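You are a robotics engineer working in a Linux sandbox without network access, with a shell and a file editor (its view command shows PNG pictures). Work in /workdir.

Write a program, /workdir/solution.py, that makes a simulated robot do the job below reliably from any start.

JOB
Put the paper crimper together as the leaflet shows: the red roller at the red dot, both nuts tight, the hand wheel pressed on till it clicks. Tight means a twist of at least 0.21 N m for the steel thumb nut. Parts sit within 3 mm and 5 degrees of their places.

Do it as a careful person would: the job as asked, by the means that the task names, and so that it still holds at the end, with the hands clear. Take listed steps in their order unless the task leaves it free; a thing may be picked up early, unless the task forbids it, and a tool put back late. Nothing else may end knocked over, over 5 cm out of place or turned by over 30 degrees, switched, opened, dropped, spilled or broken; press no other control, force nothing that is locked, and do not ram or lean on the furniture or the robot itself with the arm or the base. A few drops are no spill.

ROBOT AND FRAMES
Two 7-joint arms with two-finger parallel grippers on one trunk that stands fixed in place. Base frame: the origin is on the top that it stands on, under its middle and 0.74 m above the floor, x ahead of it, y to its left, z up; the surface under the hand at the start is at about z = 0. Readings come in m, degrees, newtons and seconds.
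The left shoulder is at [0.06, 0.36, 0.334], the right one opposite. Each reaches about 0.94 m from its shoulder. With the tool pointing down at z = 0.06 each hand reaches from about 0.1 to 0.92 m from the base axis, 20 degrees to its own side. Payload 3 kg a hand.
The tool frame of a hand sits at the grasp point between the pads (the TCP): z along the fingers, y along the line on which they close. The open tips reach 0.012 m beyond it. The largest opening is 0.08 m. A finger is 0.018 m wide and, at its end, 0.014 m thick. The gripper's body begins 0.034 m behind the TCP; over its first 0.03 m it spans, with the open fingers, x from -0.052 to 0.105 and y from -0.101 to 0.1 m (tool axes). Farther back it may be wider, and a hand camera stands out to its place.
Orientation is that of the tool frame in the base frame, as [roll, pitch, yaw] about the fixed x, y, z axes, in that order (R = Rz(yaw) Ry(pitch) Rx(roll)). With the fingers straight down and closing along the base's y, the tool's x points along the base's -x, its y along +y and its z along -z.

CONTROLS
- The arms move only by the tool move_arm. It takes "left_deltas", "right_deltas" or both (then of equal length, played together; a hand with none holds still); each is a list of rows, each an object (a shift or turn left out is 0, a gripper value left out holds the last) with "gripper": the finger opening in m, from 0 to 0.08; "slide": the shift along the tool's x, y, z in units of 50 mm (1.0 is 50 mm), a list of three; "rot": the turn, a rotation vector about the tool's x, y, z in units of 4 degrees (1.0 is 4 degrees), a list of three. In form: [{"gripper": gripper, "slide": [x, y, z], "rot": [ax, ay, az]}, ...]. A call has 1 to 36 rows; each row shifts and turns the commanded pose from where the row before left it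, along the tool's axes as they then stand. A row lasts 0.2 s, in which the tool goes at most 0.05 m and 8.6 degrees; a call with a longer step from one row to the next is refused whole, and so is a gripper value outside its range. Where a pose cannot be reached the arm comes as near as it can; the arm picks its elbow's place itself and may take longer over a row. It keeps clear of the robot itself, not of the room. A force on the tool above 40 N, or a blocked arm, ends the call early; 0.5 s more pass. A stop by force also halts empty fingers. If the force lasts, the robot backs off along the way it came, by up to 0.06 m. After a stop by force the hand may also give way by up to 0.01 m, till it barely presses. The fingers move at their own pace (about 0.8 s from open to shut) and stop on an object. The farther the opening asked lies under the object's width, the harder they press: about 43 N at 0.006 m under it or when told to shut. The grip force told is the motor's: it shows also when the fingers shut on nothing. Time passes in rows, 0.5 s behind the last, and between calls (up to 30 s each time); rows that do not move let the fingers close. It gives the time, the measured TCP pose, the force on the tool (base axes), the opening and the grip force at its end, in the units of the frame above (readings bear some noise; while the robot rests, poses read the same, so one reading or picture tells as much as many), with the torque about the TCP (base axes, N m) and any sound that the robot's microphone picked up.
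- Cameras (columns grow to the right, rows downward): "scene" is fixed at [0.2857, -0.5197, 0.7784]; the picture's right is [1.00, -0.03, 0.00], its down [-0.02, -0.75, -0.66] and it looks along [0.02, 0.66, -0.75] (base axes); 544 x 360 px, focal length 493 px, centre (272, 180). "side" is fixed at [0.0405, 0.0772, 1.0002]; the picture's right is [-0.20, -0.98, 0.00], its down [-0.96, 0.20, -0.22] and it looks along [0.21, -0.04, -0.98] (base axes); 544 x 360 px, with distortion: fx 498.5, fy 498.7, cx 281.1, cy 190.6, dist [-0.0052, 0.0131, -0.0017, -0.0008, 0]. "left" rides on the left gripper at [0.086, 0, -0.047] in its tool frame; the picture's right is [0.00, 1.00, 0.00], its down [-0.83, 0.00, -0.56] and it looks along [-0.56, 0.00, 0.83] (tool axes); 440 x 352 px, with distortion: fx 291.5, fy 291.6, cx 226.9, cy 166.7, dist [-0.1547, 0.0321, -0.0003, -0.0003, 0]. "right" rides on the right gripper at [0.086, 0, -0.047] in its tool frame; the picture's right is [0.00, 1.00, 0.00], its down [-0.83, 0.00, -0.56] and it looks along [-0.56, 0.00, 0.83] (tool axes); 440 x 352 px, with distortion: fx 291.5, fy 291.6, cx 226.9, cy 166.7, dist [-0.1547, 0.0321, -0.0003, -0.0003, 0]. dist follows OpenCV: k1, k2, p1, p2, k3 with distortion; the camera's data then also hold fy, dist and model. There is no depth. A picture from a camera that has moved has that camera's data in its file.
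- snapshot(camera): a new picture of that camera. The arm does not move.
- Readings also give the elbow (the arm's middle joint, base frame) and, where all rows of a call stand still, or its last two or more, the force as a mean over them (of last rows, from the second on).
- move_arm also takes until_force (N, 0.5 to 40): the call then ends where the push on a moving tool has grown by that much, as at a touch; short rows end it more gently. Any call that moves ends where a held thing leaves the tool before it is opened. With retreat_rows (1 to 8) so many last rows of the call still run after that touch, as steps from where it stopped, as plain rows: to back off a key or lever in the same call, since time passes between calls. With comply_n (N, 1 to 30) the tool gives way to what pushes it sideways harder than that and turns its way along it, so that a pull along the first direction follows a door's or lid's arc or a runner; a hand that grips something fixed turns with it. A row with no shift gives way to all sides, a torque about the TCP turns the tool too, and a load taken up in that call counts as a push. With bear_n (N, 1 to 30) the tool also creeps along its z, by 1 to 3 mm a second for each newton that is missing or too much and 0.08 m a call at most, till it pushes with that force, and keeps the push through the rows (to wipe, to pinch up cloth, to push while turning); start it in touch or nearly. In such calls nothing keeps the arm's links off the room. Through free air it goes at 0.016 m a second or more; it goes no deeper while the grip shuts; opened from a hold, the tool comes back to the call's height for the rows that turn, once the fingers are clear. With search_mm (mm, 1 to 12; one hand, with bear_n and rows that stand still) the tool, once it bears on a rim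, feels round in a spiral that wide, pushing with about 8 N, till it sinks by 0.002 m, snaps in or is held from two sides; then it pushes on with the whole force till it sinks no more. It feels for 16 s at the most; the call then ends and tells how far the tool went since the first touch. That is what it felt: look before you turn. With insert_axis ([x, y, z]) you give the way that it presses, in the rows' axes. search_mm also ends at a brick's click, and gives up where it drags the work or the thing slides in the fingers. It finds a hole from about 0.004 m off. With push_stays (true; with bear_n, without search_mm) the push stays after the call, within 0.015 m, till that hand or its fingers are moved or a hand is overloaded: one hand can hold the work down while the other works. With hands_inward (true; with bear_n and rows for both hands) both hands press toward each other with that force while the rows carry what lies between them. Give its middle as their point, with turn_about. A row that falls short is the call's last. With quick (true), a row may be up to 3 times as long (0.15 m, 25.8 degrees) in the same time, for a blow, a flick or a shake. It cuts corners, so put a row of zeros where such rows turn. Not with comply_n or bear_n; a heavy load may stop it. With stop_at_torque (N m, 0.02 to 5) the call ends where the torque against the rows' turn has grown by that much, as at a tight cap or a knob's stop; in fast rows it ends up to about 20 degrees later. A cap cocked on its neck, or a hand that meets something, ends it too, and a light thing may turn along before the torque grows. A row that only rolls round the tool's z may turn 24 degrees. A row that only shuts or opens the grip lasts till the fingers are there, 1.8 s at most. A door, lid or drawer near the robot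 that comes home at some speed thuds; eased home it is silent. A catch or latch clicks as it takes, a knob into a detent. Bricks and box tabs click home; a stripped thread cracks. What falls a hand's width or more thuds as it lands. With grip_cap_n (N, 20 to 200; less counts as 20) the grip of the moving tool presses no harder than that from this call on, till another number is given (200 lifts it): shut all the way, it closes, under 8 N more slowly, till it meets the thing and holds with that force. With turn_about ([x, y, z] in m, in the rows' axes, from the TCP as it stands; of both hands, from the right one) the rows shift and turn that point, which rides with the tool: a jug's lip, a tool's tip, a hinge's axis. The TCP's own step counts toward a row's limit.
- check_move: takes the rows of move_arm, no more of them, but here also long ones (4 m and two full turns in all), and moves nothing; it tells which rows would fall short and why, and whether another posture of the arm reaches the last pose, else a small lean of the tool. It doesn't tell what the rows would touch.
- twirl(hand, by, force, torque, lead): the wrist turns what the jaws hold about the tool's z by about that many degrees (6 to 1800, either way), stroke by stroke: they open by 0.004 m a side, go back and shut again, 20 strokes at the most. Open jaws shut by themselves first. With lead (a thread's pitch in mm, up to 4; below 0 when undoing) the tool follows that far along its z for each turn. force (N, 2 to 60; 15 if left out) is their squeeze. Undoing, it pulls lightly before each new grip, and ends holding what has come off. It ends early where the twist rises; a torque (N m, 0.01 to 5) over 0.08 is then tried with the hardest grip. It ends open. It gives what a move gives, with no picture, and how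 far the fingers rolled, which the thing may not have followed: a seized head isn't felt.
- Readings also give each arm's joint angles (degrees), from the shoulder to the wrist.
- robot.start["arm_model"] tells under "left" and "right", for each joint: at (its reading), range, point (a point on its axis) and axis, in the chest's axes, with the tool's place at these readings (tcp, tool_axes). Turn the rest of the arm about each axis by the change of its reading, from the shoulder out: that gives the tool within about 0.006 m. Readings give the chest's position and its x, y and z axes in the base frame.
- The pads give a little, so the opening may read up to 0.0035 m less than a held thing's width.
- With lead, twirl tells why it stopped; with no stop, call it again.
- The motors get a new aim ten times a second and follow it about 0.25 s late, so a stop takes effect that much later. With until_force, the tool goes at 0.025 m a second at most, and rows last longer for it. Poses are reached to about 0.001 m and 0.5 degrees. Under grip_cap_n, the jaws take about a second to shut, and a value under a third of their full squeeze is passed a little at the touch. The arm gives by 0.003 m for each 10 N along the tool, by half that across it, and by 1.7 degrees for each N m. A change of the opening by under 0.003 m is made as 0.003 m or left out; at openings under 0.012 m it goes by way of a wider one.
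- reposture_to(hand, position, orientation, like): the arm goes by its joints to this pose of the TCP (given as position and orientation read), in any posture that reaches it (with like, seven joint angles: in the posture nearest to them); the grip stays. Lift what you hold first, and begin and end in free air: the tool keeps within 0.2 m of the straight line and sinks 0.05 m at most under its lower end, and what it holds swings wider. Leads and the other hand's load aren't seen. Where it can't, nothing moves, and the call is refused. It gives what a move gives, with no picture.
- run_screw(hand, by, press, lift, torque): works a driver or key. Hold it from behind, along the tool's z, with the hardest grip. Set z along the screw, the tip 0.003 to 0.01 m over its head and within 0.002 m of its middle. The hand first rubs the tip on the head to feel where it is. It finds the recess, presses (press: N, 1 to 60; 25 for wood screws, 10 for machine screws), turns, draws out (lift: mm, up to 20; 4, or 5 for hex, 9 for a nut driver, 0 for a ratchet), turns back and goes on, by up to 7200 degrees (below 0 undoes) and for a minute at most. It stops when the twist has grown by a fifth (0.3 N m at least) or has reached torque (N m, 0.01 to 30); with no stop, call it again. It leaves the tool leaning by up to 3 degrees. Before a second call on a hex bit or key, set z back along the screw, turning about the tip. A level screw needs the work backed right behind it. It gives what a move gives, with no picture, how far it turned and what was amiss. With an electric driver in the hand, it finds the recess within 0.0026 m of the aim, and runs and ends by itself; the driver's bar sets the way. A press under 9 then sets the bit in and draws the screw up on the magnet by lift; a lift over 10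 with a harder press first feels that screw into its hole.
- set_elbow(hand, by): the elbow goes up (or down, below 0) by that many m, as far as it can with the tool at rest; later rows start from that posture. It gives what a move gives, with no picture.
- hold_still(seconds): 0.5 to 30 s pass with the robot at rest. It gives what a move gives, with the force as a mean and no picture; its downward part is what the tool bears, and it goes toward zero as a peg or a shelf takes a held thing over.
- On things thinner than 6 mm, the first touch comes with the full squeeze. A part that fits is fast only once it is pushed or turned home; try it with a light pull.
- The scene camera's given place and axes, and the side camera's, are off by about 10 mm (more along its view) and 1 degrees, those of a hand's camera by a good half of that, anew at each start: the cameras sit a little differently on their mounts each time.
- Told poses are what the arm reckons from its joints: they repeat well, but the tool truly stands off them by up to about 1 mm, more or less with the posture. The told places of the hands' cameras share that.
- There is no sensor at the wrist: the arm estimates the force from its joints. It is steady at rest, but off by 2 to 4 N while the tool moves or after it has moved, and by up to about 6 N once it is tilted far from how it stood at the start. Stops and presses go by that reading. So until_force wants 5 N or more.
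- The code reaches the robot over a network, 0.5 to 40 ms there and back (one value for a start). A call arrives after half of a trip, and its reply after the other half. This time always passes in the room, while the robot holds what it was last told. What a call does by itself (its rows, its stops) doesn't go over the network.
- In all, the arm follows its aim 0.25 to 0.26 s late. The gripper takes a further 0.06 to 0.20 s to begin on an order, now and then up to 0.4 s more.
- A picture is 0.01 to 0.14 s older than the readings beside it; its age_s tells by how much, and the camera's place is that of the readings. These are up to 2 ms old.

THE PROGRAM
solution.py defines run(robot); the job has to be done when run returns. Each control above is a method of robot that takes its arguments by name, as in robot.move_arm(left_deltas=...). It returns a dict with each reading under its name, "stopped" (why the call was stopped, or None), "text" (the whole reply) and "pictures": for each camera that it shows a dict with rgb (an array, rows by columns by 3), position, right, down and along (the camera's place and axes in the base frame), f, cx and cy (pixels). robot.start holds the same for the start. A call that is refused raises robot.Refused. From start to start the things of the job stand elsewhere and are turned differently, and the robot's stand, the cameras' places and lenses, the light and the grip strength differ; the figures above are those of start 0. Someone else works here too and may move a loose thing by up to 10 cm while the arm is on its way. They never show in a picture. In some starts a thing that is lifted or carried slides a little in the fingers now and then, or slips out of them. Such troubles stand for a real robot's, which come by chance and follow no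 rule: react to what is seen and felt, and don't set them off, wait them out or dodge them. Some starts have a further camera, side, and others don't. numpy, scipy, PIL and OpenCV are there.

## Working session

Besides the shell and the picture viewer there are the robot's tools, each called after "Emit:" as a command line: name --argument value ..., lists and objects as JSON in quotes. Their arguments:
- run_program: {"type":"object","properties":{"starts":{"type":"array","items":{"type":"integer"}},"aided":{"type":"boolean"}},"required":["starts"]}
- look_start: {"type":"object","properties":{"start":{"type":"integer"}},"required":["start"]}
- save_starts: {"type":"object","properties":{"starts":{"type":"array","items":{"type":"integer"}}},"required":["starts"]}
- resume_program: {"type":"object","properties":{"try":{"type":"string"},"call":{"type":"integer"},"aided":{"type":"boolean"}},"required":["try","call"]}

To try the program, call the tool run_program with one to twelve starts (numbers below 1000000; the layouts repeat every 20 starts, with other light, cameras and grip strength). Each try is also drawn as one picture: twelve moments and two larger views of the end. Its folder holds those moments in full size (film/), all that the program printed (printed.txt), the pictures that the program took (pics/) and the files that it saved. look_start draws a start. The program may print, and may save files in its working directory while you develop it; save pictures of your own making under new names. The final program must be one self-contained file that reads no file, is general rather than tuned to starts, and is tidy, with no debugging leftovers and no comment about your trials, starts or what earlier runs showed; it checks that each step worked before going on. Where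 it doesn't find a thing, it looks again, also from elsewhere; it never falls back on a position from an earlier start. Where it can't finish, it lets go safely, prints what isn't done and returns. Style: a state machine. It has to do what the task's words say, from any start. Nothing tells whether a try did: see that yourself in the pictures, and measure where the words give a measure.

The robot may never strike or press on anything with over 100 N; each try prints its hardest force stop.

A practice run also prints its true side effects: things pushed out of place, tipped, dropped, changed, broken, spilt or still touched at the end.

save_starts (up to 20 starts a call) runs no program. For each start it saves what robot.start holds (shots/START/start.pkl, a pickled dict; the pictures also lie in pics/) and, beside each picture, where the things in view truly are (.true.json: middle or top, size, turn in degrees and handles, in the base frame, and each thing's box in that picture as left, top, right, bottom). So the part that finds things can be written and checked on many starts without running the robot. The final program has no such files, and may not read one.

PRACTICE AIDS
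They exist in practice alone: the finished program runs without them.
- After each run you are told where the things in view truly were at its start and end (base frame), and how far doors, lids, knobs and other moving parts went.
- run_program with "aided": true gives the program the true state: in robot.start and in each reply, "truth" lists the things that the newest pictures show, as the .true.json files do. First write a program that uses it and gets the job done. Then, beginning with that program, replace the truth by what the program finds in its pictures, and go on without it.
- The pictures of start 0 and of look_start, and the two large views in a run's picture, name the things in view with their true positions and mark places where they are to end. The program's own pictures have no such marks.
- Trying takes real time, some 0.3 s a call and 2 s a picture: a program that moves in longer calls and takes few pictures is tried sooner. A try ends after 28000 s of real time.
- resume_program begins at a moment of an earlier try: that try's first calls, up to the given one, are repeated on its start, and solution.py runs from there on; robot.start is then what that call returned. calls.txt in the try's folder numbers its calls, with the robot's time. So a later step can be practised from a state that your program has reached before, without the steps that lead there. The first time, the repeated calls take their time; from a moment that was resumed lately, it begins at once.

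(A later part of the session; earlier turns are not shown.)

View /workdir/runs/046_start70/film.png

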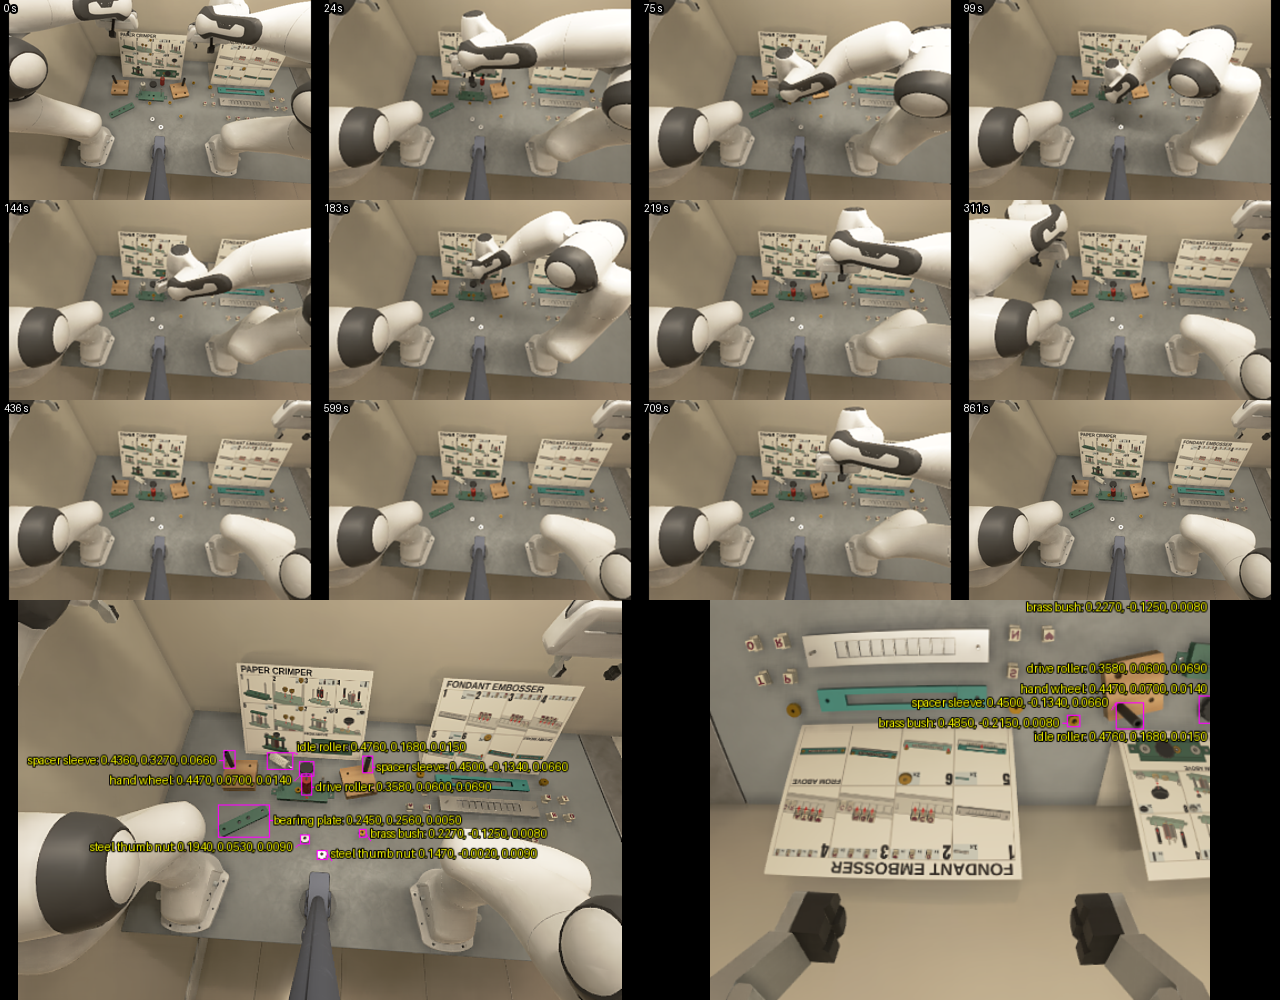

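```bash
cd /workdir; cat src/60_travel.py src/45_arm.py src/50_room.py
```

```text
# ---------------------------------------------------------------- travelling

def room_at(arm, q, load, around):
    """The least room around the arm, its hand and its load in a posture."""
    tool = arm.chain.forward(q)[0]
    return min(around.hand_gap(tool), around.finger_gap(tool, arm.opening), around.load_gap(tool.place(load)),
               2 * around.arm_gap(arm, q) + 8 * MM)


def way_is_clear(arm, postures, load, around, room):
    """Whether straight joint motions through these postures have that room, or as much as at the two ends."""
    gaps = [room_at(arm, q, load, around) for start, end in itertools.pairwise(postures)
            for q in np.linspace(start, end, 2 + round(np.abs(end - start).max() / 7))]
    return min(gaps) >= min(room, gaps[0] - 2 * MM, gaps[-1] - 2 * MM)


def way_out(tool, load, extra, inward):
    """Three poses: over tool at the travelling level, higher by extra, and then further in toward the open middle."""
    high = raised(tool, load, TRAVEL_LEVEL + extra)
    across = (OPEN_MIDDLE - tool.p) * (1, 1, 0)
    return [raised(tool, load, TRAVEL_LEVEL), high, high.shifted(min(inward, flat(across)) * unit(across))]


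def climb(arm, around, load):
    """Where something closely overhangs the hand, rises past it by feel, and draws back a little where it is met."""
    boxes = np.vstack([finger_boxes(round(arm.opening, 4)), HAND])
    for _ in range(4):
        if not (around.overhang(arm.aim, boxes, 4 * MM)
                and arm.feel(raised(arm.aim, load, TRAVEL_LEVEL), 0.01, until_force=BUMP) and "force" in arm.stopped):
            return
        arm.feel(arm.aim.shifted(-4 * MM * arm.aim.axis - 5 * MM * Z), 3 * MM, until_force=BUMP)
    raise Setback(f"the {arm.name} hand is caught under something")


def travel(arm, goal, q, around, load=NO_POINTS):
    """Rises, and swings over the bench to above the goal, whose joint angles are q."""
    climb(arm, around, load)
    for room, homes, (extra, inward) in itertools.product((12 * MM, 5 * MM), ([], [arm.home]), DETOURS):
        out, back = way_out(arm.aim, load, extra, inward), way_out(goal, load, extra, inward)
        leaving, coming = arm.chain.follow(arm.q, out, -20), arm.chain.follow(q, back, 0)
        if not (leaving and coming and way_is_clear(arm, leaving + homes + coming[::-1], load, around, room)):
            continue
        if not (arm.glide(out[1]) and arm.glide(out[2])):
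            continue
        strayed = np.abs(arm.q - leaving[-1]).max() > 8
        if strayed and not way_is_clear(arm, [arm.q, *homes, coming[-1]], load, around, room):
            continue
        if all(map(arm.swing_to, homes)) and arm.swing_to(coming[-1], back[2]) and arm.glide(back[1]):
            return
    arm.failed.append(goal)
    raise Setback(f"the {arm.name} arm finds no clear way")


def descend(arm, stance, height):
    """Comes straight down to that height over a stance, if the controller can follow and nothing is in the way."""
    goal = stance.tool.shifted(height * Z)
    if not arm.can_reach(stance.tool) or arm.tool.p[2] > goal.p[2] and arm.feel(goal, 0.03, until_force=BUMP):
        arm.failed.append(stance.tool)
        raise Setback(f"the {arm.name} hand does not get down ({arm.stopped or 'it would fall short'})")


class Setback(Exception):
    """A step did not go as planned."""


class Arm:
    """One arm with its hand and its camera."""

    def __init__(self, robot, name):
        start = robot.start
        self.robot, self.name = robot, name
        self.chain = Chain(start["arm_model"][name],
                           Pose(np.array(start["chest position"]), np.array(start["chest axes"]).T))
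        self.mount = Mount()
        self.twin = None
        place, yaw, swivel = PARKING[name]
        self.parked = self.chain.posture(Pose(np.array(place), tool_axes(yaw)), swivel)
        self.parked_balls = self.chain.balls(self.parked)[1]
        self.home = self.chain.posture(Pose(np.array([0.36, place[1] / 3, 0.36]), DOWN), swivel)
        self.failed = []
        self.heard = ""
        self.take(start)

    def shuns(self, tool):
        """Whether the arm has failed at about this pose before."""
        return any(distance < 15 * MM and angle < 14 for distance, angle in map(tool.apart, self.failed))

    def take(self, reply, asked=None):
        """Notes the readings. The next rows are reckoned from the measured place, and so make up for its error."""
        self.tool = Pose(np.array(reply[f"{self.name}_position"]),
                         Rotation.from_euler("xyz", reply[f"{self.name}_orientation"], degrees=True).as_matrix())
        self.q = np.array(reply[f"{self.name}_joint angles"])
        self.opening = reply[f"{self.name}_gripper_width"]
        self.moment = np.array(reply[f"{self.name}_moment"])
        self.stopped = reply.get("stopped")
        self.heard += str(reply.get("heard") or "")
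        self.aim = Pose(self.tool.p, asked.R) if asked and asked.apart(self.tool)[1] < 1.0 else self.tool

    def rows(self, goal, stride, sweep=8.0):
        """The rows of a straight way to the goal."""
        distance, angle = self.aim.apart(goal)
        count = max(1, math.ceil(distance / stride), math.ceil(angle / sweep))
        way = [self.aim.toward(goal, i / count) for i in range(count + 1)]
        steps = [here.inverse() @ there for here, there in itertools.pairwise(way)]
        return [{"slide": (step.p / 0.05).tolist(), "rot": (np.degrees(rotvec_of(step.R)) / 4).tolist()}
                for step in steps]

    def play(self, rows, asked=None, **options):
        self.take(self.robot.move_arm(**{f"{self.name}_deltas": rows}, **options), asked)

    def feel(self, goal, stride, sweep=8.0, **options):
        """Goes toward the goal till something stops the hand; tells whether something did."""
        rows = self.rows(goal, stride, sweep)
        for first in range(0, len(rows), 34):
            self.play(rows[first:first + 34] + [{}] * (first + 34 >= len(rows)), goal, **options)
            if self.stopped:
                return True
        return False

    def move(self, goal, stride=0.045, **options):
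        """Goes to the goal, which must be free."""
        if self.feel(goal, stride, **options) or self.tool.apart(goal)[0] > 6 * MM:
            raise Setback(f"the {self.name} hand did not arrive ({self.stopped or 'it fell short'})")

    def rise(self, height):
        """Goes straight up from among things, gently."""
        if self.feel(self.aim.shifted(height * Z), 4 * MM, until_force=BUMP):
            raise Setback(f"the {self.name} hand does not get up ({self.stopped})")

    def roll(self, angle, step):
        """Turns the hand about its own axis. Its place is not corrected, so it may be holding something fixed."""
        count = 1 + int(abs(angle) / step)
        rows = [{"rot": [0.0, 0.0, angle / count / 4]}] * count
        self.play([*rows, {}], Pose(self.aim.p, self.aim.R @ about(Z, angle)))

    def grip(self, opening):
        self.play([{"gripper": float(np.clip(opening, 0.0, 0.08))}], self.aim, grip_cap_n=200)

    def twirl(self, turns, pitch, torque, opening):
        """Screws on what is between the jaws, then opens them and rolls the wrist back to where it was.

        Gives the turns made, and whether something stopped them.
        """
        wrist = self.q[6]
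        reply = self.robot.twirl(hand=self.name, by=360 * turns, lead=pitch / MM, torque=torque)
        self.take(reply)
        self.grip(opening)
        self.roll((wrist - self.q[6]) * np.sign(self.chain.axes[6] @ self.chain.tool.axis), 15)
        return abs(reply.get("fingers rolled", 0.0)) / 360, bool(reply.get("stopped"))

    def swing_to(self, q, goal=None):
        """Goes by the joints to a posture, or to the goal in the posture nearest to it; tells whether it got there.

        A swing that is too wide for the controller is made in halves.
        """
        goal = goal or self.chain.forward(q)[0]
        try:
            self.take(self.robot.reposture_to(hand=self.name, position=goal.p.tolist(),
                                              orientation=roll_pitch_yaw(goal.R), like=q.tolist()))
        except self.robot.Refused:
            half = (q - self.q) / 2
            return (np.abs(half).max() > 12 and self.swing_to(q - half)
                    and np.abs(q - self.q).max() < 1.5 * np.abs(half).max() and self.swing_to(q, goal))
        if self.stopped:
            raise Setback(f"the {self.name} arm was stopped on its way ({self.stopped})")
        return True

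    def glide(self, goal):
        """Goes straight to the goal if the controller can follow all the way, and tells whether it can."""
        if self.aim.apart(goal)[0] > 3 * MM:
            if not self.can_reach(goal):
                return False
            self.move(goal)
        return True

    def look(self):
        picture = self.robot.snapshot(camera=self.name)["pictures"][self.name]
        return View(picture, self.mount, self.tool, self.opening)

    def can_reach(self, goal):
        """Asks the controller whether the hand would get to the goal in a straight line."""
        reply = self.robot.check_move(**{f"{self.name}_deltas": self.rows(goal, 0.03)})
        return not any("fall short" in key for key in reply)


# ---------------------------------------------------------------- keeping clear

HAND = MM * np.array([((-24, -103, -65), (24, 103, -34)), ((-33, -103, -110), (33, 103, -65)),
                      ((-25, -106, -145), (25, 100, -100)), ((-45, -45, -210), (45, 45, -100)),
                      ((-53, -17, -80), (-24, 17, -38)), ((20, -6, -100), (80, 6, -60)),
                      ((66, -14, -78), (108, 14, -40))], float)
HAND_CORNERS = np.vstack([box_corners(box) for box in HAND])
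TIP_CORNERS = box_corners(finger_boxes(0.0)[0])
STAND = np.array([(0, 0, 0.03, 0.075), (0, 0, 0.09, 0.085)] + [(0, 0, z, 0.03) for z in np.arange(0.18, 1.0, 0.04)])
OUTER_LINKS = 13
FAR = 20 * MM           # gaps are told up to this
VOXEL = 1.25 * MM


def box_gap(boxes, columns, radii=0.0):
    """The least distance between some boxes and some balls, whose middles are given as columns."""
    beyond = np.maximum(np.maximum(boxes[:, 0, :, None] - columns, columns - boxes[:, 1, :, None]), 0)
    return (np.sqrt((beyond * beyond).sum(1)) - radii).min(initial=1.0)


@cache
def hand_field():
    """The distances to the hand on a grid around it, with the grid's first corner."""
    low, high = HAND_CORNERS.min(0) - FAR - VOXEL, HAND_CORNERS.max(0) + FAR + 2 * VOXEL
    ticks = np.ix_(*(np.arange(a, b, VOXEL, np.float32) for a, b in zip(low, high)))
    squares = (sum(np.float32(tick - tick.clip(a, b)) ** 2 for tick, a, b in zip(ticks, *box)) for box in HAND)
    return np.sqrt(reduce(np.minimum, squares)), low


def ball_gap(balls, others):
    return (cdist(balls[:, :3], others[:, :3]) - balls[:, 3:] - others[:, 3]).min()


def hand_to_balls(tool, balls):
    return box_gap(HAND, tool.local(balls[:, :3]).T, balls[:, 3])


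def shortfall(room, least, ample):
    """A cost that is 0 with ample room, 3 with the least that will do, and endless below."""
    return math.inf if room < least else 3 * max(0.0, (ample - room) / (ample - least)) ** 2


def raised(tool, load, level):
    """The pose straight above tool at which hand and load are all above that level."""
    lowest = tool.place(np.vstack([HAND_CORNERS, TIP_CORNERS, load]))[:, 2].min()
    return tool.shifted(max(0.0, level - lowest) * Z)


class Surroundings:
    """All that an arm must keep clear of: the table, the walls, things and the rest of the robot.

    The backdrop is the part of it that never changes.
    """

    def __init__(self, points, walls, backdrop=None):
        self.points, self.walls = points, walls
        self.backdrop = backdrop or self
        self.patches, self.hints = {}, {}

    @cached_property
    def tree(self):
        return cKDTree(self.points, balanced_tree=False, compact_nodes=False)

    @cached_property
    def columns(self):
        return np.ascontiguousarray(self.points.T)

    def bounds_gap(self, points, radii=0.0):
        return min((points[:, 2] - radii).min(), ((self.walls - points[:, :2]).min(1) - radii).min())

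    def patch(self, place, reach, thinning=1):
        """As columns, the points within reach of a place, and some more."""
        key = (reach, thinning, *(round(value / 0.02) for value in place.tolist()))
        if key not in self.patches:
            points = self.points[::thinning]
            near = cdist([0.02 * np.array(key[2:])], points)[0] < reach + FAR + 0.018
            self.patches[key] = np.ascontiguousarray(points[near].T)
        return self.patches[key]

    def finger_gap(self, tool, opening):
        columns = self.patch(tool.p - 0.02 * tool.axis, round(opening / 2 + 0.04, 2))
        columns = tool.R.T @ columns - (tool.p @ tool.R)[:, None]
        return min(FAR, box_gap(finger_boxes(round(opening, 4)), columns.compress(abs(columns[0]) < 0.011 + FAR, 1)))

    def hand_gap(self, tool, thinning=1):
        distances, corner = hand_field()
        cells = tool.R.T / VOXEL @ self.patch(tool.p - 0.1 * tool.axis, 0.13, thinning)
        cells -= ((tool.p @ tool.R + corner) / VOXEL - 0.5)[:, None]
        gap = distances.take(np.ravel_multi_index(cells.astype(int), distances.shape, "clip")).min(initial=FAR)
        return gap if thinning > 1 else min(gap, self.bounds_gap(tool.place(HAND_CORNERS)))

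    def overhang(self, tool, boxes, margin):
        """Whether some boxes in a tool's frame would come within margin of anything as they rise straight up."""
        (x, y, z), up = self.columns, tool.R[2, :, None] + 1e-9
        for box in boxes + np.array([[-margin], [margin]]):
            middle, half = tool.place(box.mean(0)), np.abs(tool.R) @ (box[1] - box[0]) / 2
            over = (z > middle[2] - half[2]) & (abs(x - middle[0]) < half[0]) & (abs(y - middle[1]) < half[1])
            rises = (tool.local(self.points[over]).T - box[:, :, None]) / up
            if (rises.min(0).max(0, initial=5 * MM) < rises.max(0).min(0)).any():
                return True
        return False

    def load_gap(self, points):
        """The room around a thing that is carried."""
        return self.tree.query(points[::3], distance_upper_bound=0.05)[0].min(initial=1.0)

    def arm_gap(self, arm, q):
        """The room around an arm's links, and between that arm and the rest of the robot."""
        tool, balls = arm.chain.balls(q)
        links, own = balls[:OUTER_LINKS], balls[OUTER_LINKS:]
        twin = arm.twin.parked_balls
        to_robot = min(ball_gap(links, STAND), ball_gap(links, twin), hand_to_balls(tool, twin))
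        return min((self.tree.query(links[:, :3], distance_upper_bound=0.1)[0] - links[:, 3]).min(),
                   self.bounds_gap(links[:, :3], links[:, 3]), (to_robot - ROBOT_GAP) / 2,
                   ball_gap(links[:5], own), hand_to_balls(tool, own), hand_to_balls(tool, STAND) - 4 * MM)

    def posture(self, arm, tool, swivel, least=4 * MM):
        """The cost of a pose for an arm that has to rise from there, and its joint angles."""
        chain, q = arm.chain, arm.chain.posture(tool, swivel)
        if q is None or q[3] < STRETCHED or chain.room_to_limits(q) < 3:
            return math.inf, None
        rise = np.clip(TRAVEL_LEVEL + 2 * DRIVE.half - tool.p[2], 0.0, TRAVEL_LEVEL)
        shares = (0, 0.4, 0.7, 1) if q[3] > FOLDED else (0, 1)
        way = chain.follow(q, [tool.shifted(share * rise * Z) for share in shares], 1.5)
        if way is None:
            return math.inf, None
        strain = abs(swivel) / 150 + max(0, 60 - q[3]) / 40 + max(0, abs(q[6] - chain.middle[6]) - 100) / 80
        return (strain + shortfall(min(self.arm_gap(arm, step) for step in way), least, 30 * MM)
                + shortfall(min(map(chain.room_to_limits, way)), 1.5, 20)), q

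    def hint(self, arm, tool):
        """A hopeful guess of that cost and the best swivel, the same for all poses near this one."""
        key = (arm.name, *(round(value) for value in (tool.p / 0.025).tolist() + (tool.axis * 7).tolist()))
        hints = self.backdrop.hints
        if key not in hints:
            sample = Pose(0.025 * np.array(key[1:4]), swing(-Z, np.array(key[4:], float)) @ DOWN)
            hints[key] = (math.inf, 0)
            for swivel in SWIVELS:
                if abs(swivel) / 150 < hints[key][0]:
                    hints[key] = min(hints[key], (self.backdrop.posture(arm, sample, swivel, -8 * MM)[0], swivel))
        return hints[key]
```

View /workdir/v/n70.png

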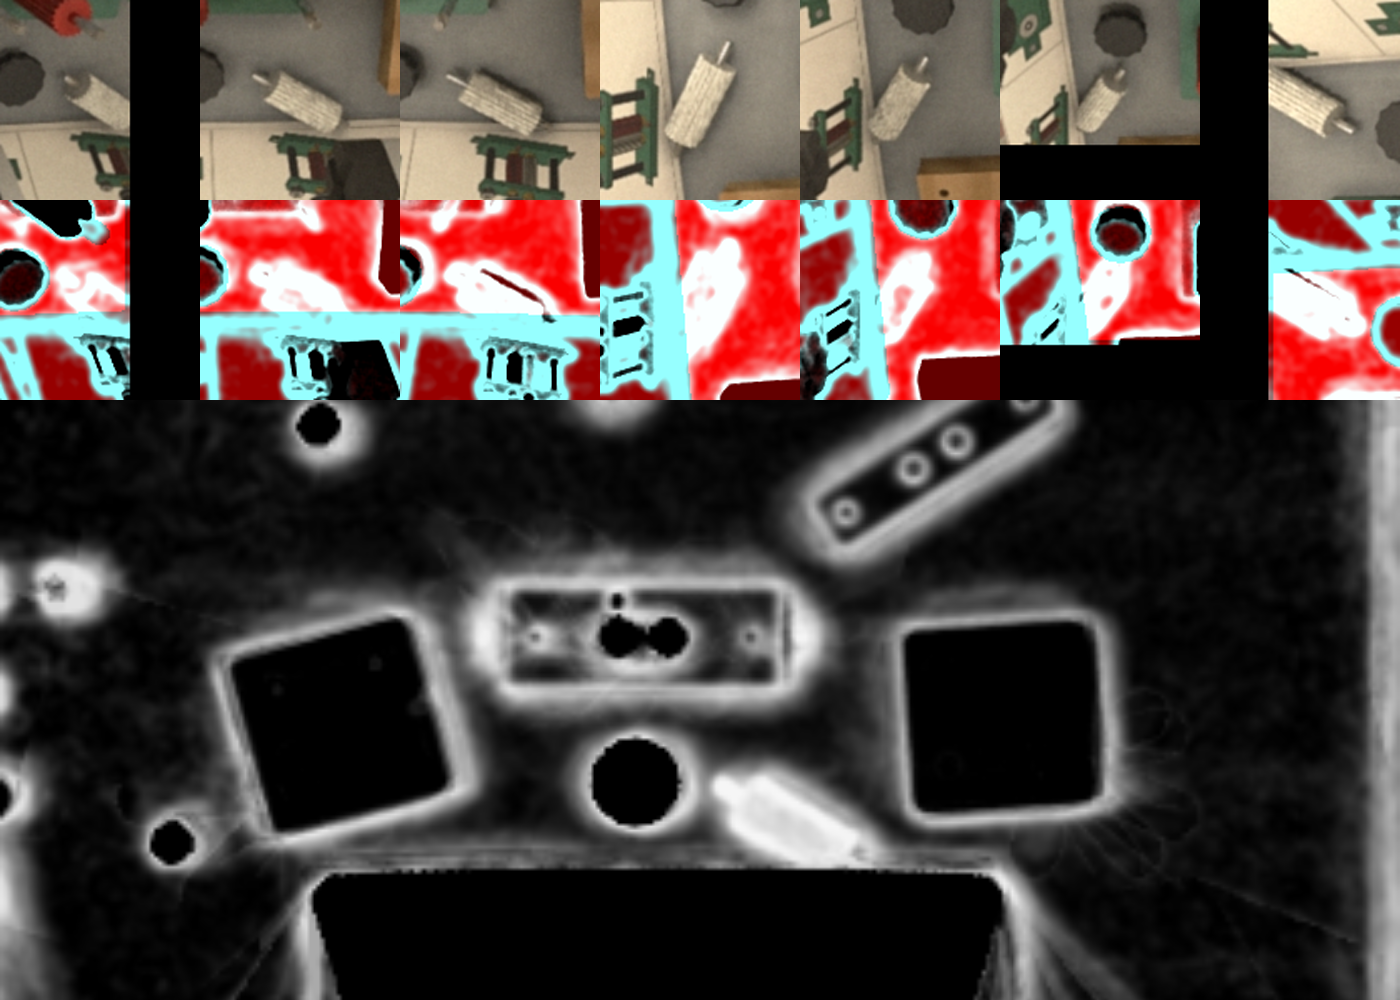

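```bash
cd /workdir; sed -n 424,470p runs/046_start43/log.txt | cut -c1-200; grep -n " l \[" runs/046_start43/log.txt | sed -n 1,400p | awk -F: '$1<409' | tail -8 | cut -c1-160; cat src/40_kin.py; sed -n 395,470p runs/046_start43/calls.txt | head -5; grep -n "^ *35[0-3]\b" runs/046_start43/calls.txt | cut -c1-400
```

```text
[1030s c368] choose
[1033s c368]   PLAN 4s left nut[348.2 387.3   9. ] t0 s0.58 -> ('thumb nut', 66) cost 5.8 hold [0.  0.  6.5] | yaw-0 pit-0 o41 c5.0 | yaw-0 pit-0 o41 c0.6
[1033s c368] approach
[1036s c369]      repos l [359.8 110.3 360.5] w80.0 F [-0.9, 0.6, 0.4]    
[1038s c370]      repos l [348.1 387.4 186.8] w80.0 F [-2.1, 0.8, 0.9]    
[1038s c371]      move_ l [348.2 387.4 186.7] w40.9 F [-2.1, 0.8, 0.8]    
[1041s c374]      move_ l [348.4 387.2  61.1] w40.9 F [-1.7, 0.4, 0.3] {'until_force': 15}   
[1042s c375]   err [-0.3 -0.1  0. ]
[1042s c375] grasp
[1042s c376]      move_ l [349.1 387.5  32.8] w40.9 F [-1.8, 0.8, 0.0]    
[1043s c377]      move_ l [348.5 386.   15.8] w40.9 F [-1.1, 0.5, 0.6] {'until_force': 10}   
[1043s c378]      move_ l [348.5 386.1  15.8] w27.3 F [-1.2, 0.5, 0.8]    
[1044s c379]      move_ l [348.  385.9  39.2] w27.3 F [-1.0, 0.8, 0.2] {'until_force': 15}   
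[1044s c379] carry
[1046s c381]      move_ l [347.2 385.9 191.7] w27.3 F [-0.8, 1.2, 0.0]    
[1047s c382]    REFUSED reposture_to it found no way there; nothing moved
[1048s c383]      repos l [272.9 235.3  85.2] w27.3 F [-1.7, 1.6, -1.5]    
[1050s c384]      repos l [360.2 110.2 360.5] w27.3 F [-0.9, 1.8, 0.1]    
[1054s c385]      repos l [408.1 241.1 190.6] w27.3 F [-0.5, 0.0, 0.4]    
[1054s c385] insert
[1056s c387]      move_ l [407.2 240.7 164.8] w27.3 F [-1.1, 1.6, 0.0] {'until_force': 15}   
[1056s c388]      move_ l [408.  240.9 151.7] w27.3 F [-1.8, 1.9, -0.4]    
[1058s c389]      move_ l [407.7 241.3 135.4] w27.3 F [-1.0, 1.6, 1.0] {'until_force': 7} row 11 (left hand): the force on the tool changed by as much as was asked; the commanded pose now l  
[1059s c390]   sag -0.5 [ 1.1 -0.3 -0.6]
[1062s c391]      move_ l [407.2 241.8 131.8] w27.3 F [-1.6, 0.6, 1.3] {'search_mm': 4} row 2 (left hand): it sank and bears again, or is held from two sides; the commanded pose is now th  
[1062s c391]   over seat [-0.3  0.9  0.7]
[1062s c391] screw
[1062s c392]      move_ l [407.3 241.8 131.8] w41.3 F [-0.9, 1.2, 1.6]    
[1080s c393]      twirl l [407.9 241.7 128.9] w42.4 F [-0.2, 1.5, 0.6] {'torque': 0.294}   720.0
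[1081s c394]      move_ l [407.9 241.7 128.9] w42.4 F [-0.5, 1.4, 0.6]    
[1082s c395]      move_ l [408.  241.7 129. ] w42.4 F [-0.7, 0.5, 1.5]    
[1082s c396]      move_ l [407.2 241.  129. ] w42.4 F [-1.4, 1.1, 1.4]    
[1082s c396] screw
[1100s c397]      twirl l [407.7 241.8 127.3] w42.4 F [-0.5, 0.6, 0.7] {'torque': 0.294}   720.0
[1100s c398]      move_ l [407.8 241.8 127.3] w42.4 F [-0.8, 0.5, 0.9]    
[1102s c399]      move_ l [407.7 241.8 127.4] w42.4 F [-0.1, 0.9, 1.4]    
[1102s c400]      move_ l [407.2 242.3 126.9] w42.4 F [-0.3, 0.9, 1.6]    
[1102s c400] screw
[1127s c401]      twirl l [408.  241.7 123.4] w43.2 F [-1.0, 0.3, 1.4] {'torque': 0.294}   720.0
[1128s c402]      move_ l [408.  241.7 123.4] w40.2 F [-1.2, 0.2, 1.4]    
[1129s c403]      move_ l [408.3 241.8 123.5] w40.2 F [-0.8, 2.1, 1.2]    
[1129s c404]      move_ l [407.  240.8 124.3] w40.2 F [-0.4, 2.1, 0.2]    
[1129s c404] screw
[1157s c405]      twirl l [407.9 242.2 124.3] w42.1 F [-1.4, 1.9, 2.0] {'torque': 0.294}   360.0
[1157s c406]      move_ l [407.9 242.2 124.3] w42.1 F [-1.1, 1.7, 1.9]    
[1159s c407]      move_ l [408.1 242.  124.8] w42.1 F [-1.0, 1.3, 1.9]    
[1159s c408]      move_ l [406.7 242.  123.6] w42.1 F [-0.4, 1.5, 1.8]    
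218:[650s c194]      move_ l [330.4 -80.  187. ] w34.9 F [-1.5, 1.0, -0.4]    
219:[650s c195]      repos l [314.7 -64.4 187. ] w34.9 F [-1.5, 0.2, 0.1]    
220:[652s c197]      move_ l [315.4 -63.5  95.7] w34.9 F [-0.2, 1.1, 0.1] {'until_force': 15}   
221:[653s c200]      move_ l [315.4 -63.8 187.2] w34.9 F [-0.6, 0.8, -0.3]    
222:[654s c201]      repos l [299.5 -79.8 187.1] w34.9 F [-0.4, 1.5, 0.7]    
223:[656s c203]      move_ l [299.2 -80.3  95.9] w34.9 F [-0.1, 0.2, -0.1] {'until_force': 15}   
228:[684s c206]      move_ l [298.6 -80.  186.7] w34.9 F [-0.5, 1.1, 0.4]    
229:[685s c207]      repos l [360.  329.8 619.7] w34.9 F [-1.2, -0.2, 0.2]    


# ---------------------------------------------------------------- the arms

# Balls that cover an arm, as (along the link, along its joint's axis, 0, radius):
# three behind the tool, seven back from the wrist, three at the elbow, eight from the shoulder.
LINKS = MM * np.array([(-160, 0, 0, 50), (-200, 0, 0, 50), (-250, 0, 0, 50),
                       (0, 0, 0, 55), (0, -75, 0, 58), (-60, -85, 0, 42), (-120, -75, 0, 45), (-180, -35, 0, 55),
                       (-250, 0, 0, 62), (-320, 0, 0, 62), (0, -55, 0, 62), (0, 0, 0, 62), (0, 55, 0, 62),
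                       (100, 0, 0, 64), (170, 0, 0, 64), (240, 0, 0, 64), (0, -65, 0, 68), (0, 65, 0, 68),
                       (-100, 0, 0, 75), (-200, 0, 0, 70), (-300, 0, 0, 85)])


class Chain:
    """The joints of one arm: where its links are, and which angles reach a pose."""

    def __init__(self, model, chest):
        self.rest = np.array(model["at"], float)
        self.low, self.high = np.array(model["range"], float).T
        self.middle = (self.low + self.high) / 2
        self.points = chest.place(model["point"])
        self.axes = unit(np.array(model["axis"], float) @ chest.R.T)
        self.tool = Pose(chest.place(model["tcp"]),
                         Rotation.from_matrix(chest.R @ np.array(model["tool_axes"]).T).as_matrix())
        self.lines = np.dstack([np.c_[self.points, np.ones(7)], np.c_[self.axes, np.zeros(7)]])
        self.twists = np.zeros((7, 4, 4))
        self.twists[:, :3] = np.dstack([np.cross(np.eye(3), self.axes[:, None]), np.cross(self.points, self.axes)])

    def forward(self, q):
        """The tool's pose, with a point on each joint's axis and that axis."""
        angles = np.radians(q - self.rest)[:, None, None]
        turns = np.eye(4) + np.sin(angles) * self.twists + (1 - np.cos(angles)) * (self.twists @ self.twists)
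        frames = np.array(list(itertools.accumulate(turns, np.matmul)))[:, :3]
        lines = frames @ self.lines
        return Pose(frames[-1, :, 3], frames[-1, :, :3]) @ self.tool, lines[..., 0], lines[..., 1]

    def reach(self, q, goal, free=slice(None)):
        """The least change of the free joints that brings the tool to goal, or None."""
        q = np.array(q, float)
        for _ in range(12):
            tool, points, axes = self.forward(q)
            error = np.concatenate([goal.p - tool.p, rotvec_of(goal.R @ tool.R.T)])
            if np.abs(error).max() < 3e-4:
                return q
            (a, b, c), (x, y, z) = axes.T, (tool.p - points).T
            J = np.array([b * z - c * y, c * x - a * z, a * y - b * x, a, b, c])[:, free]
            step = np.degrees(J.T @ np.linalg.solve(J @ J.T + 1e-4 * np.eye(6), error))
            q[free] += step * min(1.0, 25.0 / np.abs(step).max())
        return None

    def room_to_limits(self, q):
        return min((q - self.low).min(), (self.high - q).min())

    def follow(self, q, poses, margin):
        """The postures that go through some poses from q on, if all keep that margin to the joints' limits."""
        way = []
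        for pose in poses:
            q = self.reach(q, pose)
            if q is None or self.room_to_limits(q) < margin:
                return None
            way.append(q)
        return way

    def posture(self, goal, swivel):
        """The elbow-up posture for goal with the third joint at swivel, or None."""
        shoulder = self.points[0]
        azimuth = bearing(goal.p - 0.2 * goal.axis - shoulder) * np.sign(self.axes[0, 2])
        q = np.array([azimuth - swivel, 0.0, swivel, 130.0, 0.0, 50.0, 0.0])
        tool, _, axes = self.forward(q)
        q[6] = math.degrees(rotvec_of(swing(goal.axis, tool.axis) @ goal.R @ tool.R.T) @ axes[6])
        q = self.reach(q, goal, [0, 1, 3, 4, 5, 6])
        if q is not None:
            q[6] = self.middle[6] + wrap(q[6] - self.middle[6])
        return q

    def balls(self, q):
        """The tool's pose, and balls (x, y, z, radius) that cover the arm."""
        tool, points, axes = self.forward(q)
        shoulder, elbow, wrist = points[[0, 3, 5]]
        upper, along = axes[2] * np.sign(axes[2] @ (elbow - shoulder)), axes[4] * np.sign(axes[4] @ (wrist - elbow))
        balls = LINKS.copy()
        balls[:, :3] = (np.repeat([tool.p, wrist, elbow, shoulder], (3, 7, 3, 8), 0)
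                        + LINKS[:, :1] * np.repeat([tool.axis, along, along, upper, Z], (3, 7, 3, 5, 3), 0)
                        + LINKS[:, 1:2] * np.repeat([axes[5], axes[3], axes[1]], (10, 3, 8), 0))
        return tool, balls
395 943.3 s move_arm
396 946.4 s move_arm
397 947.3 s move_arm
398 988.9 s twirl
399 990.1 s move_arm
350:350 784.5 s reposture_to
351:351 785.6 s move_arm
352:352 788.1 s move_arm
353:353 788.2 s check_move
```

```bash
cd /workdir; cat dry2.py; grep -c REFUSED runs/04[4-6]*/log.txt | tr '\n' ' '; echo; grep -h " repos " runs/04[1-6]*/log.txt | awk '{s=$0; sub(/.*repos . \[ */,"",s); split(s,a,/[] ]+/); if (a[3]+0<175) print FILENAME, $0}' | cut -c1-120
```

```text
from dry import *
for a in sys.argv[2:]:
    r,_,n=a.partition(':'); n=int(n) if n else pickle.load(open(rdir(r)+'/states.pkl','rb'))[0]['n']
    print('==',a,flush=True); dry(state(r,n),sys.argv[1]=='v')
runs/044_start21/log.txt:11 runs/044_start23/log.txt:3 runs/044_start27/log.txt:4 runs/044_start31/log.txt:1 runs/044_start32/log.txt:0 runs/044_start69/log.txt:0 runs/045_start22/log.txt:2 runs/045_start24/log.txt:0 runs/045_start30/log.txt:0 runs/045_start34/log.txt:3 runs/045_start36/log.txt:4 runs/045_start39/log.txt:0 runs/045_start48/log.txt:10 runs/045_start53/log.txt:0 runs/045_start58/log.txt:0 runs/045_start66/log.txt:2 runs/045_start75/log.txt:0 runs/045_start77/log.txt:0 runs/046_start40/log.txt:0 runs/046_start41/log.txt:9 runs/046_start42/log.txt:0 runs/046_start43/log.txt:3 runs/046_start44/log.txt:0 runs/046_start45/log.txt:0 runs/046_start47/log.txt:4 runs/046_start50/log.txt:0 runs/046_start54/log.txt:3 runs/046_start56/log.txt:4 runs/046_start59/log.txt:0 runs/046_start70/log.txt:0 
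27-[ctx8] commanded position persists between calls: Arm.take's correction winds up while gripping something fixed -> use Arm.roll there.
```

```bash
cd /workdir; cat dry.py; grep -h "REFUSED" runs/04[4-6]*/log.txt | cut -d']' -f2 | sort | uniq -c; grep -h -B3 -A6 "c342\]      repos l \[275" runs/04*/log.txt | cut -c1-140
```

```text
from rl import *
import sys
def bench_of(i,flip=False):
    if i==8: j=state('024',112)
    elif i in (3,5,10,14,18,19): j=state(f'025_start{i}',34)
    else:
        j=job(i); T,wall,cl=pickle.load(open(f'v/found{i}.pkl','rb')); b=j.bench
        b.things=[Thing(SHAPES[n],Pose(p,R),n in('base','leaflet'),.7) for n,p,R in T]; b.base=b.things[0]; b.clutter=cl
        lf=[t for t in b.things if t.shape is LEAFLET][0]; b.walls=np.array([lf.skin[:,0].max()+.005,wall])
        for s in b.loose(SLEEVE):
            if upright(s) and s.foot>.02: b.things.append(replace(resting(PEG,s.pose.p,s.foot),fixed=True))
        b.backdrop=Surroundings(lf.skin,b.walls)
    c=j.bench.clutter; j.bench.clutter=c[np.abs((c[:,2]*1000+1)%15-1)<.5]
    if flip: j.bench.base.pose=Pose(j.bench.base.pose.p,j.bench.base.pose.R@about(Z,180))
    return j
def basin(shape,t):
    return 0 if t<29 else 57 if t<71 else 90 if t<117 else 180
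def dry(j,verbose=True):
    b=j.bench; T=0; n=0; out=[]
    while (seats:=b.open_seats()) and n<25:
        t=time.time(); e=next_errand(b,seats,j.arms()); dt=time.time()-t; T+=dt; n+=1
        if verbose or e is None or e.seat is None or dt>5 or e.plan.cost>8: print(f'  {dt:.1f}s',seats[0].label if e is None else '',pdesc(e),flush=True)
        if e is None: break
        p=e.plan; j.arm=p.arm; out.append(p.arm.name[0]+'%.0f'%p.cost)
        if e.seat: p.thing.pose=b.seated(e.seat).pose; p.thing.fixed=True
        else:
            a=p.put.thing.axis; t=angle_between(a,Z)
            p.thing.pose=resting(p.thing.shape,p.put.thing.p,0,basin(p.thing.shape,t),bearing(a)).pose if p.thing.shape.is_small else p.put.thing
    print('total %.0fs'%T,n,'errands',' '.join(out),'DONE' if not b.open_seats() else 'FAILED',flush=True)
if __name__=='__main__':
    for a in sys.argv[2:]:
        print('==',a); dry(bench_of(int(a.rstrip('f')),a.endswith('f')),sys.argv[1]=='v')
     63     REFUSED reposture_to it found no way there; nothing moved
[768s c338] carry
[770s c340]      move_ l [348.7 387.  189.8] w27.3 F [0.4, 0.7, -1.8]    
[771s c341]    REFUSED reposture_to it found no way there; nothing moved
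[772s c342]      repos l [275.7 233.7  86.9] w27.3 F [0.7, -2.7, -2.7]    
[774s c343]      repos l [359.9 110.4 359.6] w27.3 F [0.7, -1.7, -3.0]    
[774s c344]      repos l [408.4 240.5 190.4] w27.3 F [2.2, -1.6, -0.8]    
[774s c344] insert
[775s c346]      move_ l [407.7 241.2 164.3] w27.3 F [0.5, -0.1, -0.5] {'until_force': 15}   
[776s c347]      move_ l [408.3 240.7 150.5] w27.3 F [1.9, 0.9, -0.2]    
[778s c348]      move_ l [408.4 241.3 130.9] w27.3 F [1.0, -0.4, 1.7] {'until_force': 7} row 12 (left hand): the force on the tool changed b
```

```bash
cd /workdir; grep -h "left the tool" runs/0[34]*/log.txt | grep -v SETBACK | sed 's/  */ /g' | cut -c1-110; echo; grep -c "not in the hand" runs/0[34]*/log.txt | grep -v ":0" | tr '\n' ' '; echo; for d in runs/04[3-6]*; do echo -n "${d#runs/}:$(grep -c 'SETBACK.*\(left the tool\|not in the hand\)' $d/log.txt) "; done
```

```text
[188s c188] repos l [354.6 372.2 198.8] w0.0 F [0.1, -0.7, -0.3] stopped (left hand): the held thing left the 
[244s c266] move_ r [223. -10.6 39. ] w0.0 F [-1.7, 0.3, 1.5] row 7 (right hand): the held thing left the tool
[265s c300] move_ r [494.1 241.9 154.3] w0.0 F [0.4, -0.4, 0.8] row 3 (right hand): the held thing left the to
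[421s c518] move_ r [298.6 -65.9 35.8] w10.1 F [0.7, 0.6, -0.4] row 6 (right hand): the held thing left the to
[399s c375] move_ l [210.1 57.5 40.7] w0.0 F [-0.8, -0.8, -2.1] row 8 (left hand): the held thing left the too
[182s c133] move_ r [253.8 165.1 193.4] w0.0 F [0.6, -0.6, 0.2] row 5 (right hand): the held thing left the to
[350s c321] repos r [295.3 67.4 189.2] w0.0 F [-1.8, -0.6, -1.1] stopped (right hand): the held thing left the
[414s c401] repos r [222.9 -22.3 182.7] w0.0 F [-1.5, 0.2, -0.2] stopped (right hand): the held thing left the
[200s c46] repos r [408.4 60.8 197.9] w0.0 F [0.3, -0.1, 0.6] stopped (right hand): the held thing left the to
[213s c45] move_ r [337.8 73.4 196.5] w0.0 F [1.7, 2.1, 0.3] row 4 (right hand): the held thing left the tool;
[908s c546] move_ r [411.7 45.4 158.3] w0.0 F [0.2, 0.8, -0.8] row 4 (right hand): the held thing left the too
[404s c270] move_ r [282.7 304.5 189.6] w0.0 F [0.2, 0.9, -1.1] row 5 (right hand): the held thing left the to
[464s c281] move_ r [252.1 43.7 42.2] w0.0 F [1.5, 1.2, 0.2] row 6 (right hand): the held thing left the tool;
[493s c318] repos r [286.8 60.9 199.6] w0.0 F [0.4, 1.6, 1.7] stopped (right hand): the held thing left the to
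[802s c464] move_ r [485.8 38.3 203.5] w10.9 F [0.2, 0.5, -0.1] row 5 (right hand): the held thing left the to
[880s c386] move_ r [485.7 76.3 201.9] w8.0 F [0.3, -0.1, 0.8] row 5 (right hand): the held thing left the too
[1203s c555] repos l [321.7 -24. 208.8] w2.8 F [2.1, -1.2, 1.5] stopped (left hand): the held thing left the t
[1302s c598] repos l [ 299.6 -107.9 209.8] w2.1 F [-0.5, 0.5, 0.0] stopped (left hand): the held thing left th
[961s c517] move_ r [209.6 -33.3 39. ] w0.0 F [1.4, -1.9, 0.5] row 5 (right hand): the held thing left the too
[785s c388] repos r [321.2 64.1 195. ] w0.0 F [-1.3, 0.3, 0.0] stopped (right hand): the held thing left the t
[856s c439] move_ l [364.1 -74.6 189.8] w0.0 F [0.5, 1.6, 0.3] row 5 (left hand): the held thing left the tool
[534s c225] move_ l [ 261.9 -101.9 42.1] w0.0 F [-1.7, 1.4, -1.8] row 6 (left hand): the held thing left the t
[1080s c632] repos r [338.5 178.7 192.6] w0.0 F [2.2, -2.7, 0.3] stopped (right hand): the held thing left the
[1106s c662] move_ r [316.9 174.4 39.2] w0.0 F [2.5, 0.6, 0.5] row 7 (right hand): the held thing left the too
[1381s c806] move_ r [408. 192.6 148.6] w0.0 F [1.1, -1.0, 2.0] row 7 (right hand): the held thing left the to
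[1106s c580] move_ r [407. 141.5 148. ] w0.0 F [-0.9, -1.0, -0.2] row 7 (right hand): the held thing left the 
[445s c314] move_ r [298. 41.3 190.3] w0.0 F [1.2, 1.0, 1.5] row 5 (right hand): the held thing left the tool;
[332s c50] move_ r [408.2 59.7 51.6] w0.0 F [0.8, 0.5, 0.3] row 3 (right hand): the held thing left the tool; 
[416s c90] move_ r [ 490.4 -102.7 261.9] w0.0 F [-0.8, 2.4, -0.7] row 4 (right hand): the held thing left the 
[749s c326] move_ r [463.5 334.8 130.1] w0.0 F [0.8, 1.2, -0.9] {'until_force': 15} row 7 (right hand): the he
[855s c450] move_ r [408.8 90.7 150.7] w0.0 F [0.2, 1.2, -0.8] row 3 (right hand): the held thing left the too
[432s c46] move_ r [356. 77.9 191.5] w0.0 F [-1.9, 1.3, -0.8] row 4 (right hand): the held thing left the tool
[826s c363] move_ r [284.7 340.2 185.5] w0.0 F [-0.3, -0.4, 0.9] row 4 (right hand): the held thing left the t
[926s c410] repos l [315.5 343.3 191. ] w0.0 F [-0.8, -0.6, 1.0] stopped (left hand): the held thing left the 
[571s c200] move_ r [392.1 301.7 133.4] w0.0 F [-1.4, -1.0, -1.1] {'until_force': 15} row 7 (right hand): the 
[698s c192] move_ l [ 303.8 -154. 42.8] w0.0 F [0.8, -0.5, 0.5] {'until_force': 15} row 6 (left hand): the hel
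[889s c359] move_ r [472.4 154.1 145.8] w0.0 F [-0.2, -0.2, 0.2] {'until_force': 15} row 12 (right hand): the 
[1149s c503] repos r [468.4 41.4 205.6] w0.0 F [-1.0, 0.4, -1.0] stopped (right hand): the held thing left the
[633s c114] move_ r [401.7 129.3 236.6] w0.0 F [-0.2, 0.0, 1.2] row 3 (right hand): the held thing left the to

runs/032_start6/log.txt:1 runs/046_start42/log.txt:1 
043_start20:0 043_start25:1 043_start35:0 043_start37:0 044_start21:0 044_start23:0 044_start27:0 044_start31:1 044_start32:0 044_start69:0 045_start22:3 045_start24:0 045_start30:0 045_start34:0 045_start36:0 045_start39:1 045_start48:2 045_start53:0 045_start58:0 045_start66:0 045_start75:1 045_start77:0 046_start40:0 046_start41:1 046_start42:2 046_start43:0 046_start44:0 046_start45:0 046_start47:0 046_start50:0 046_start54:0 046_start56:0 046_start59:0 046_start70:1 
```

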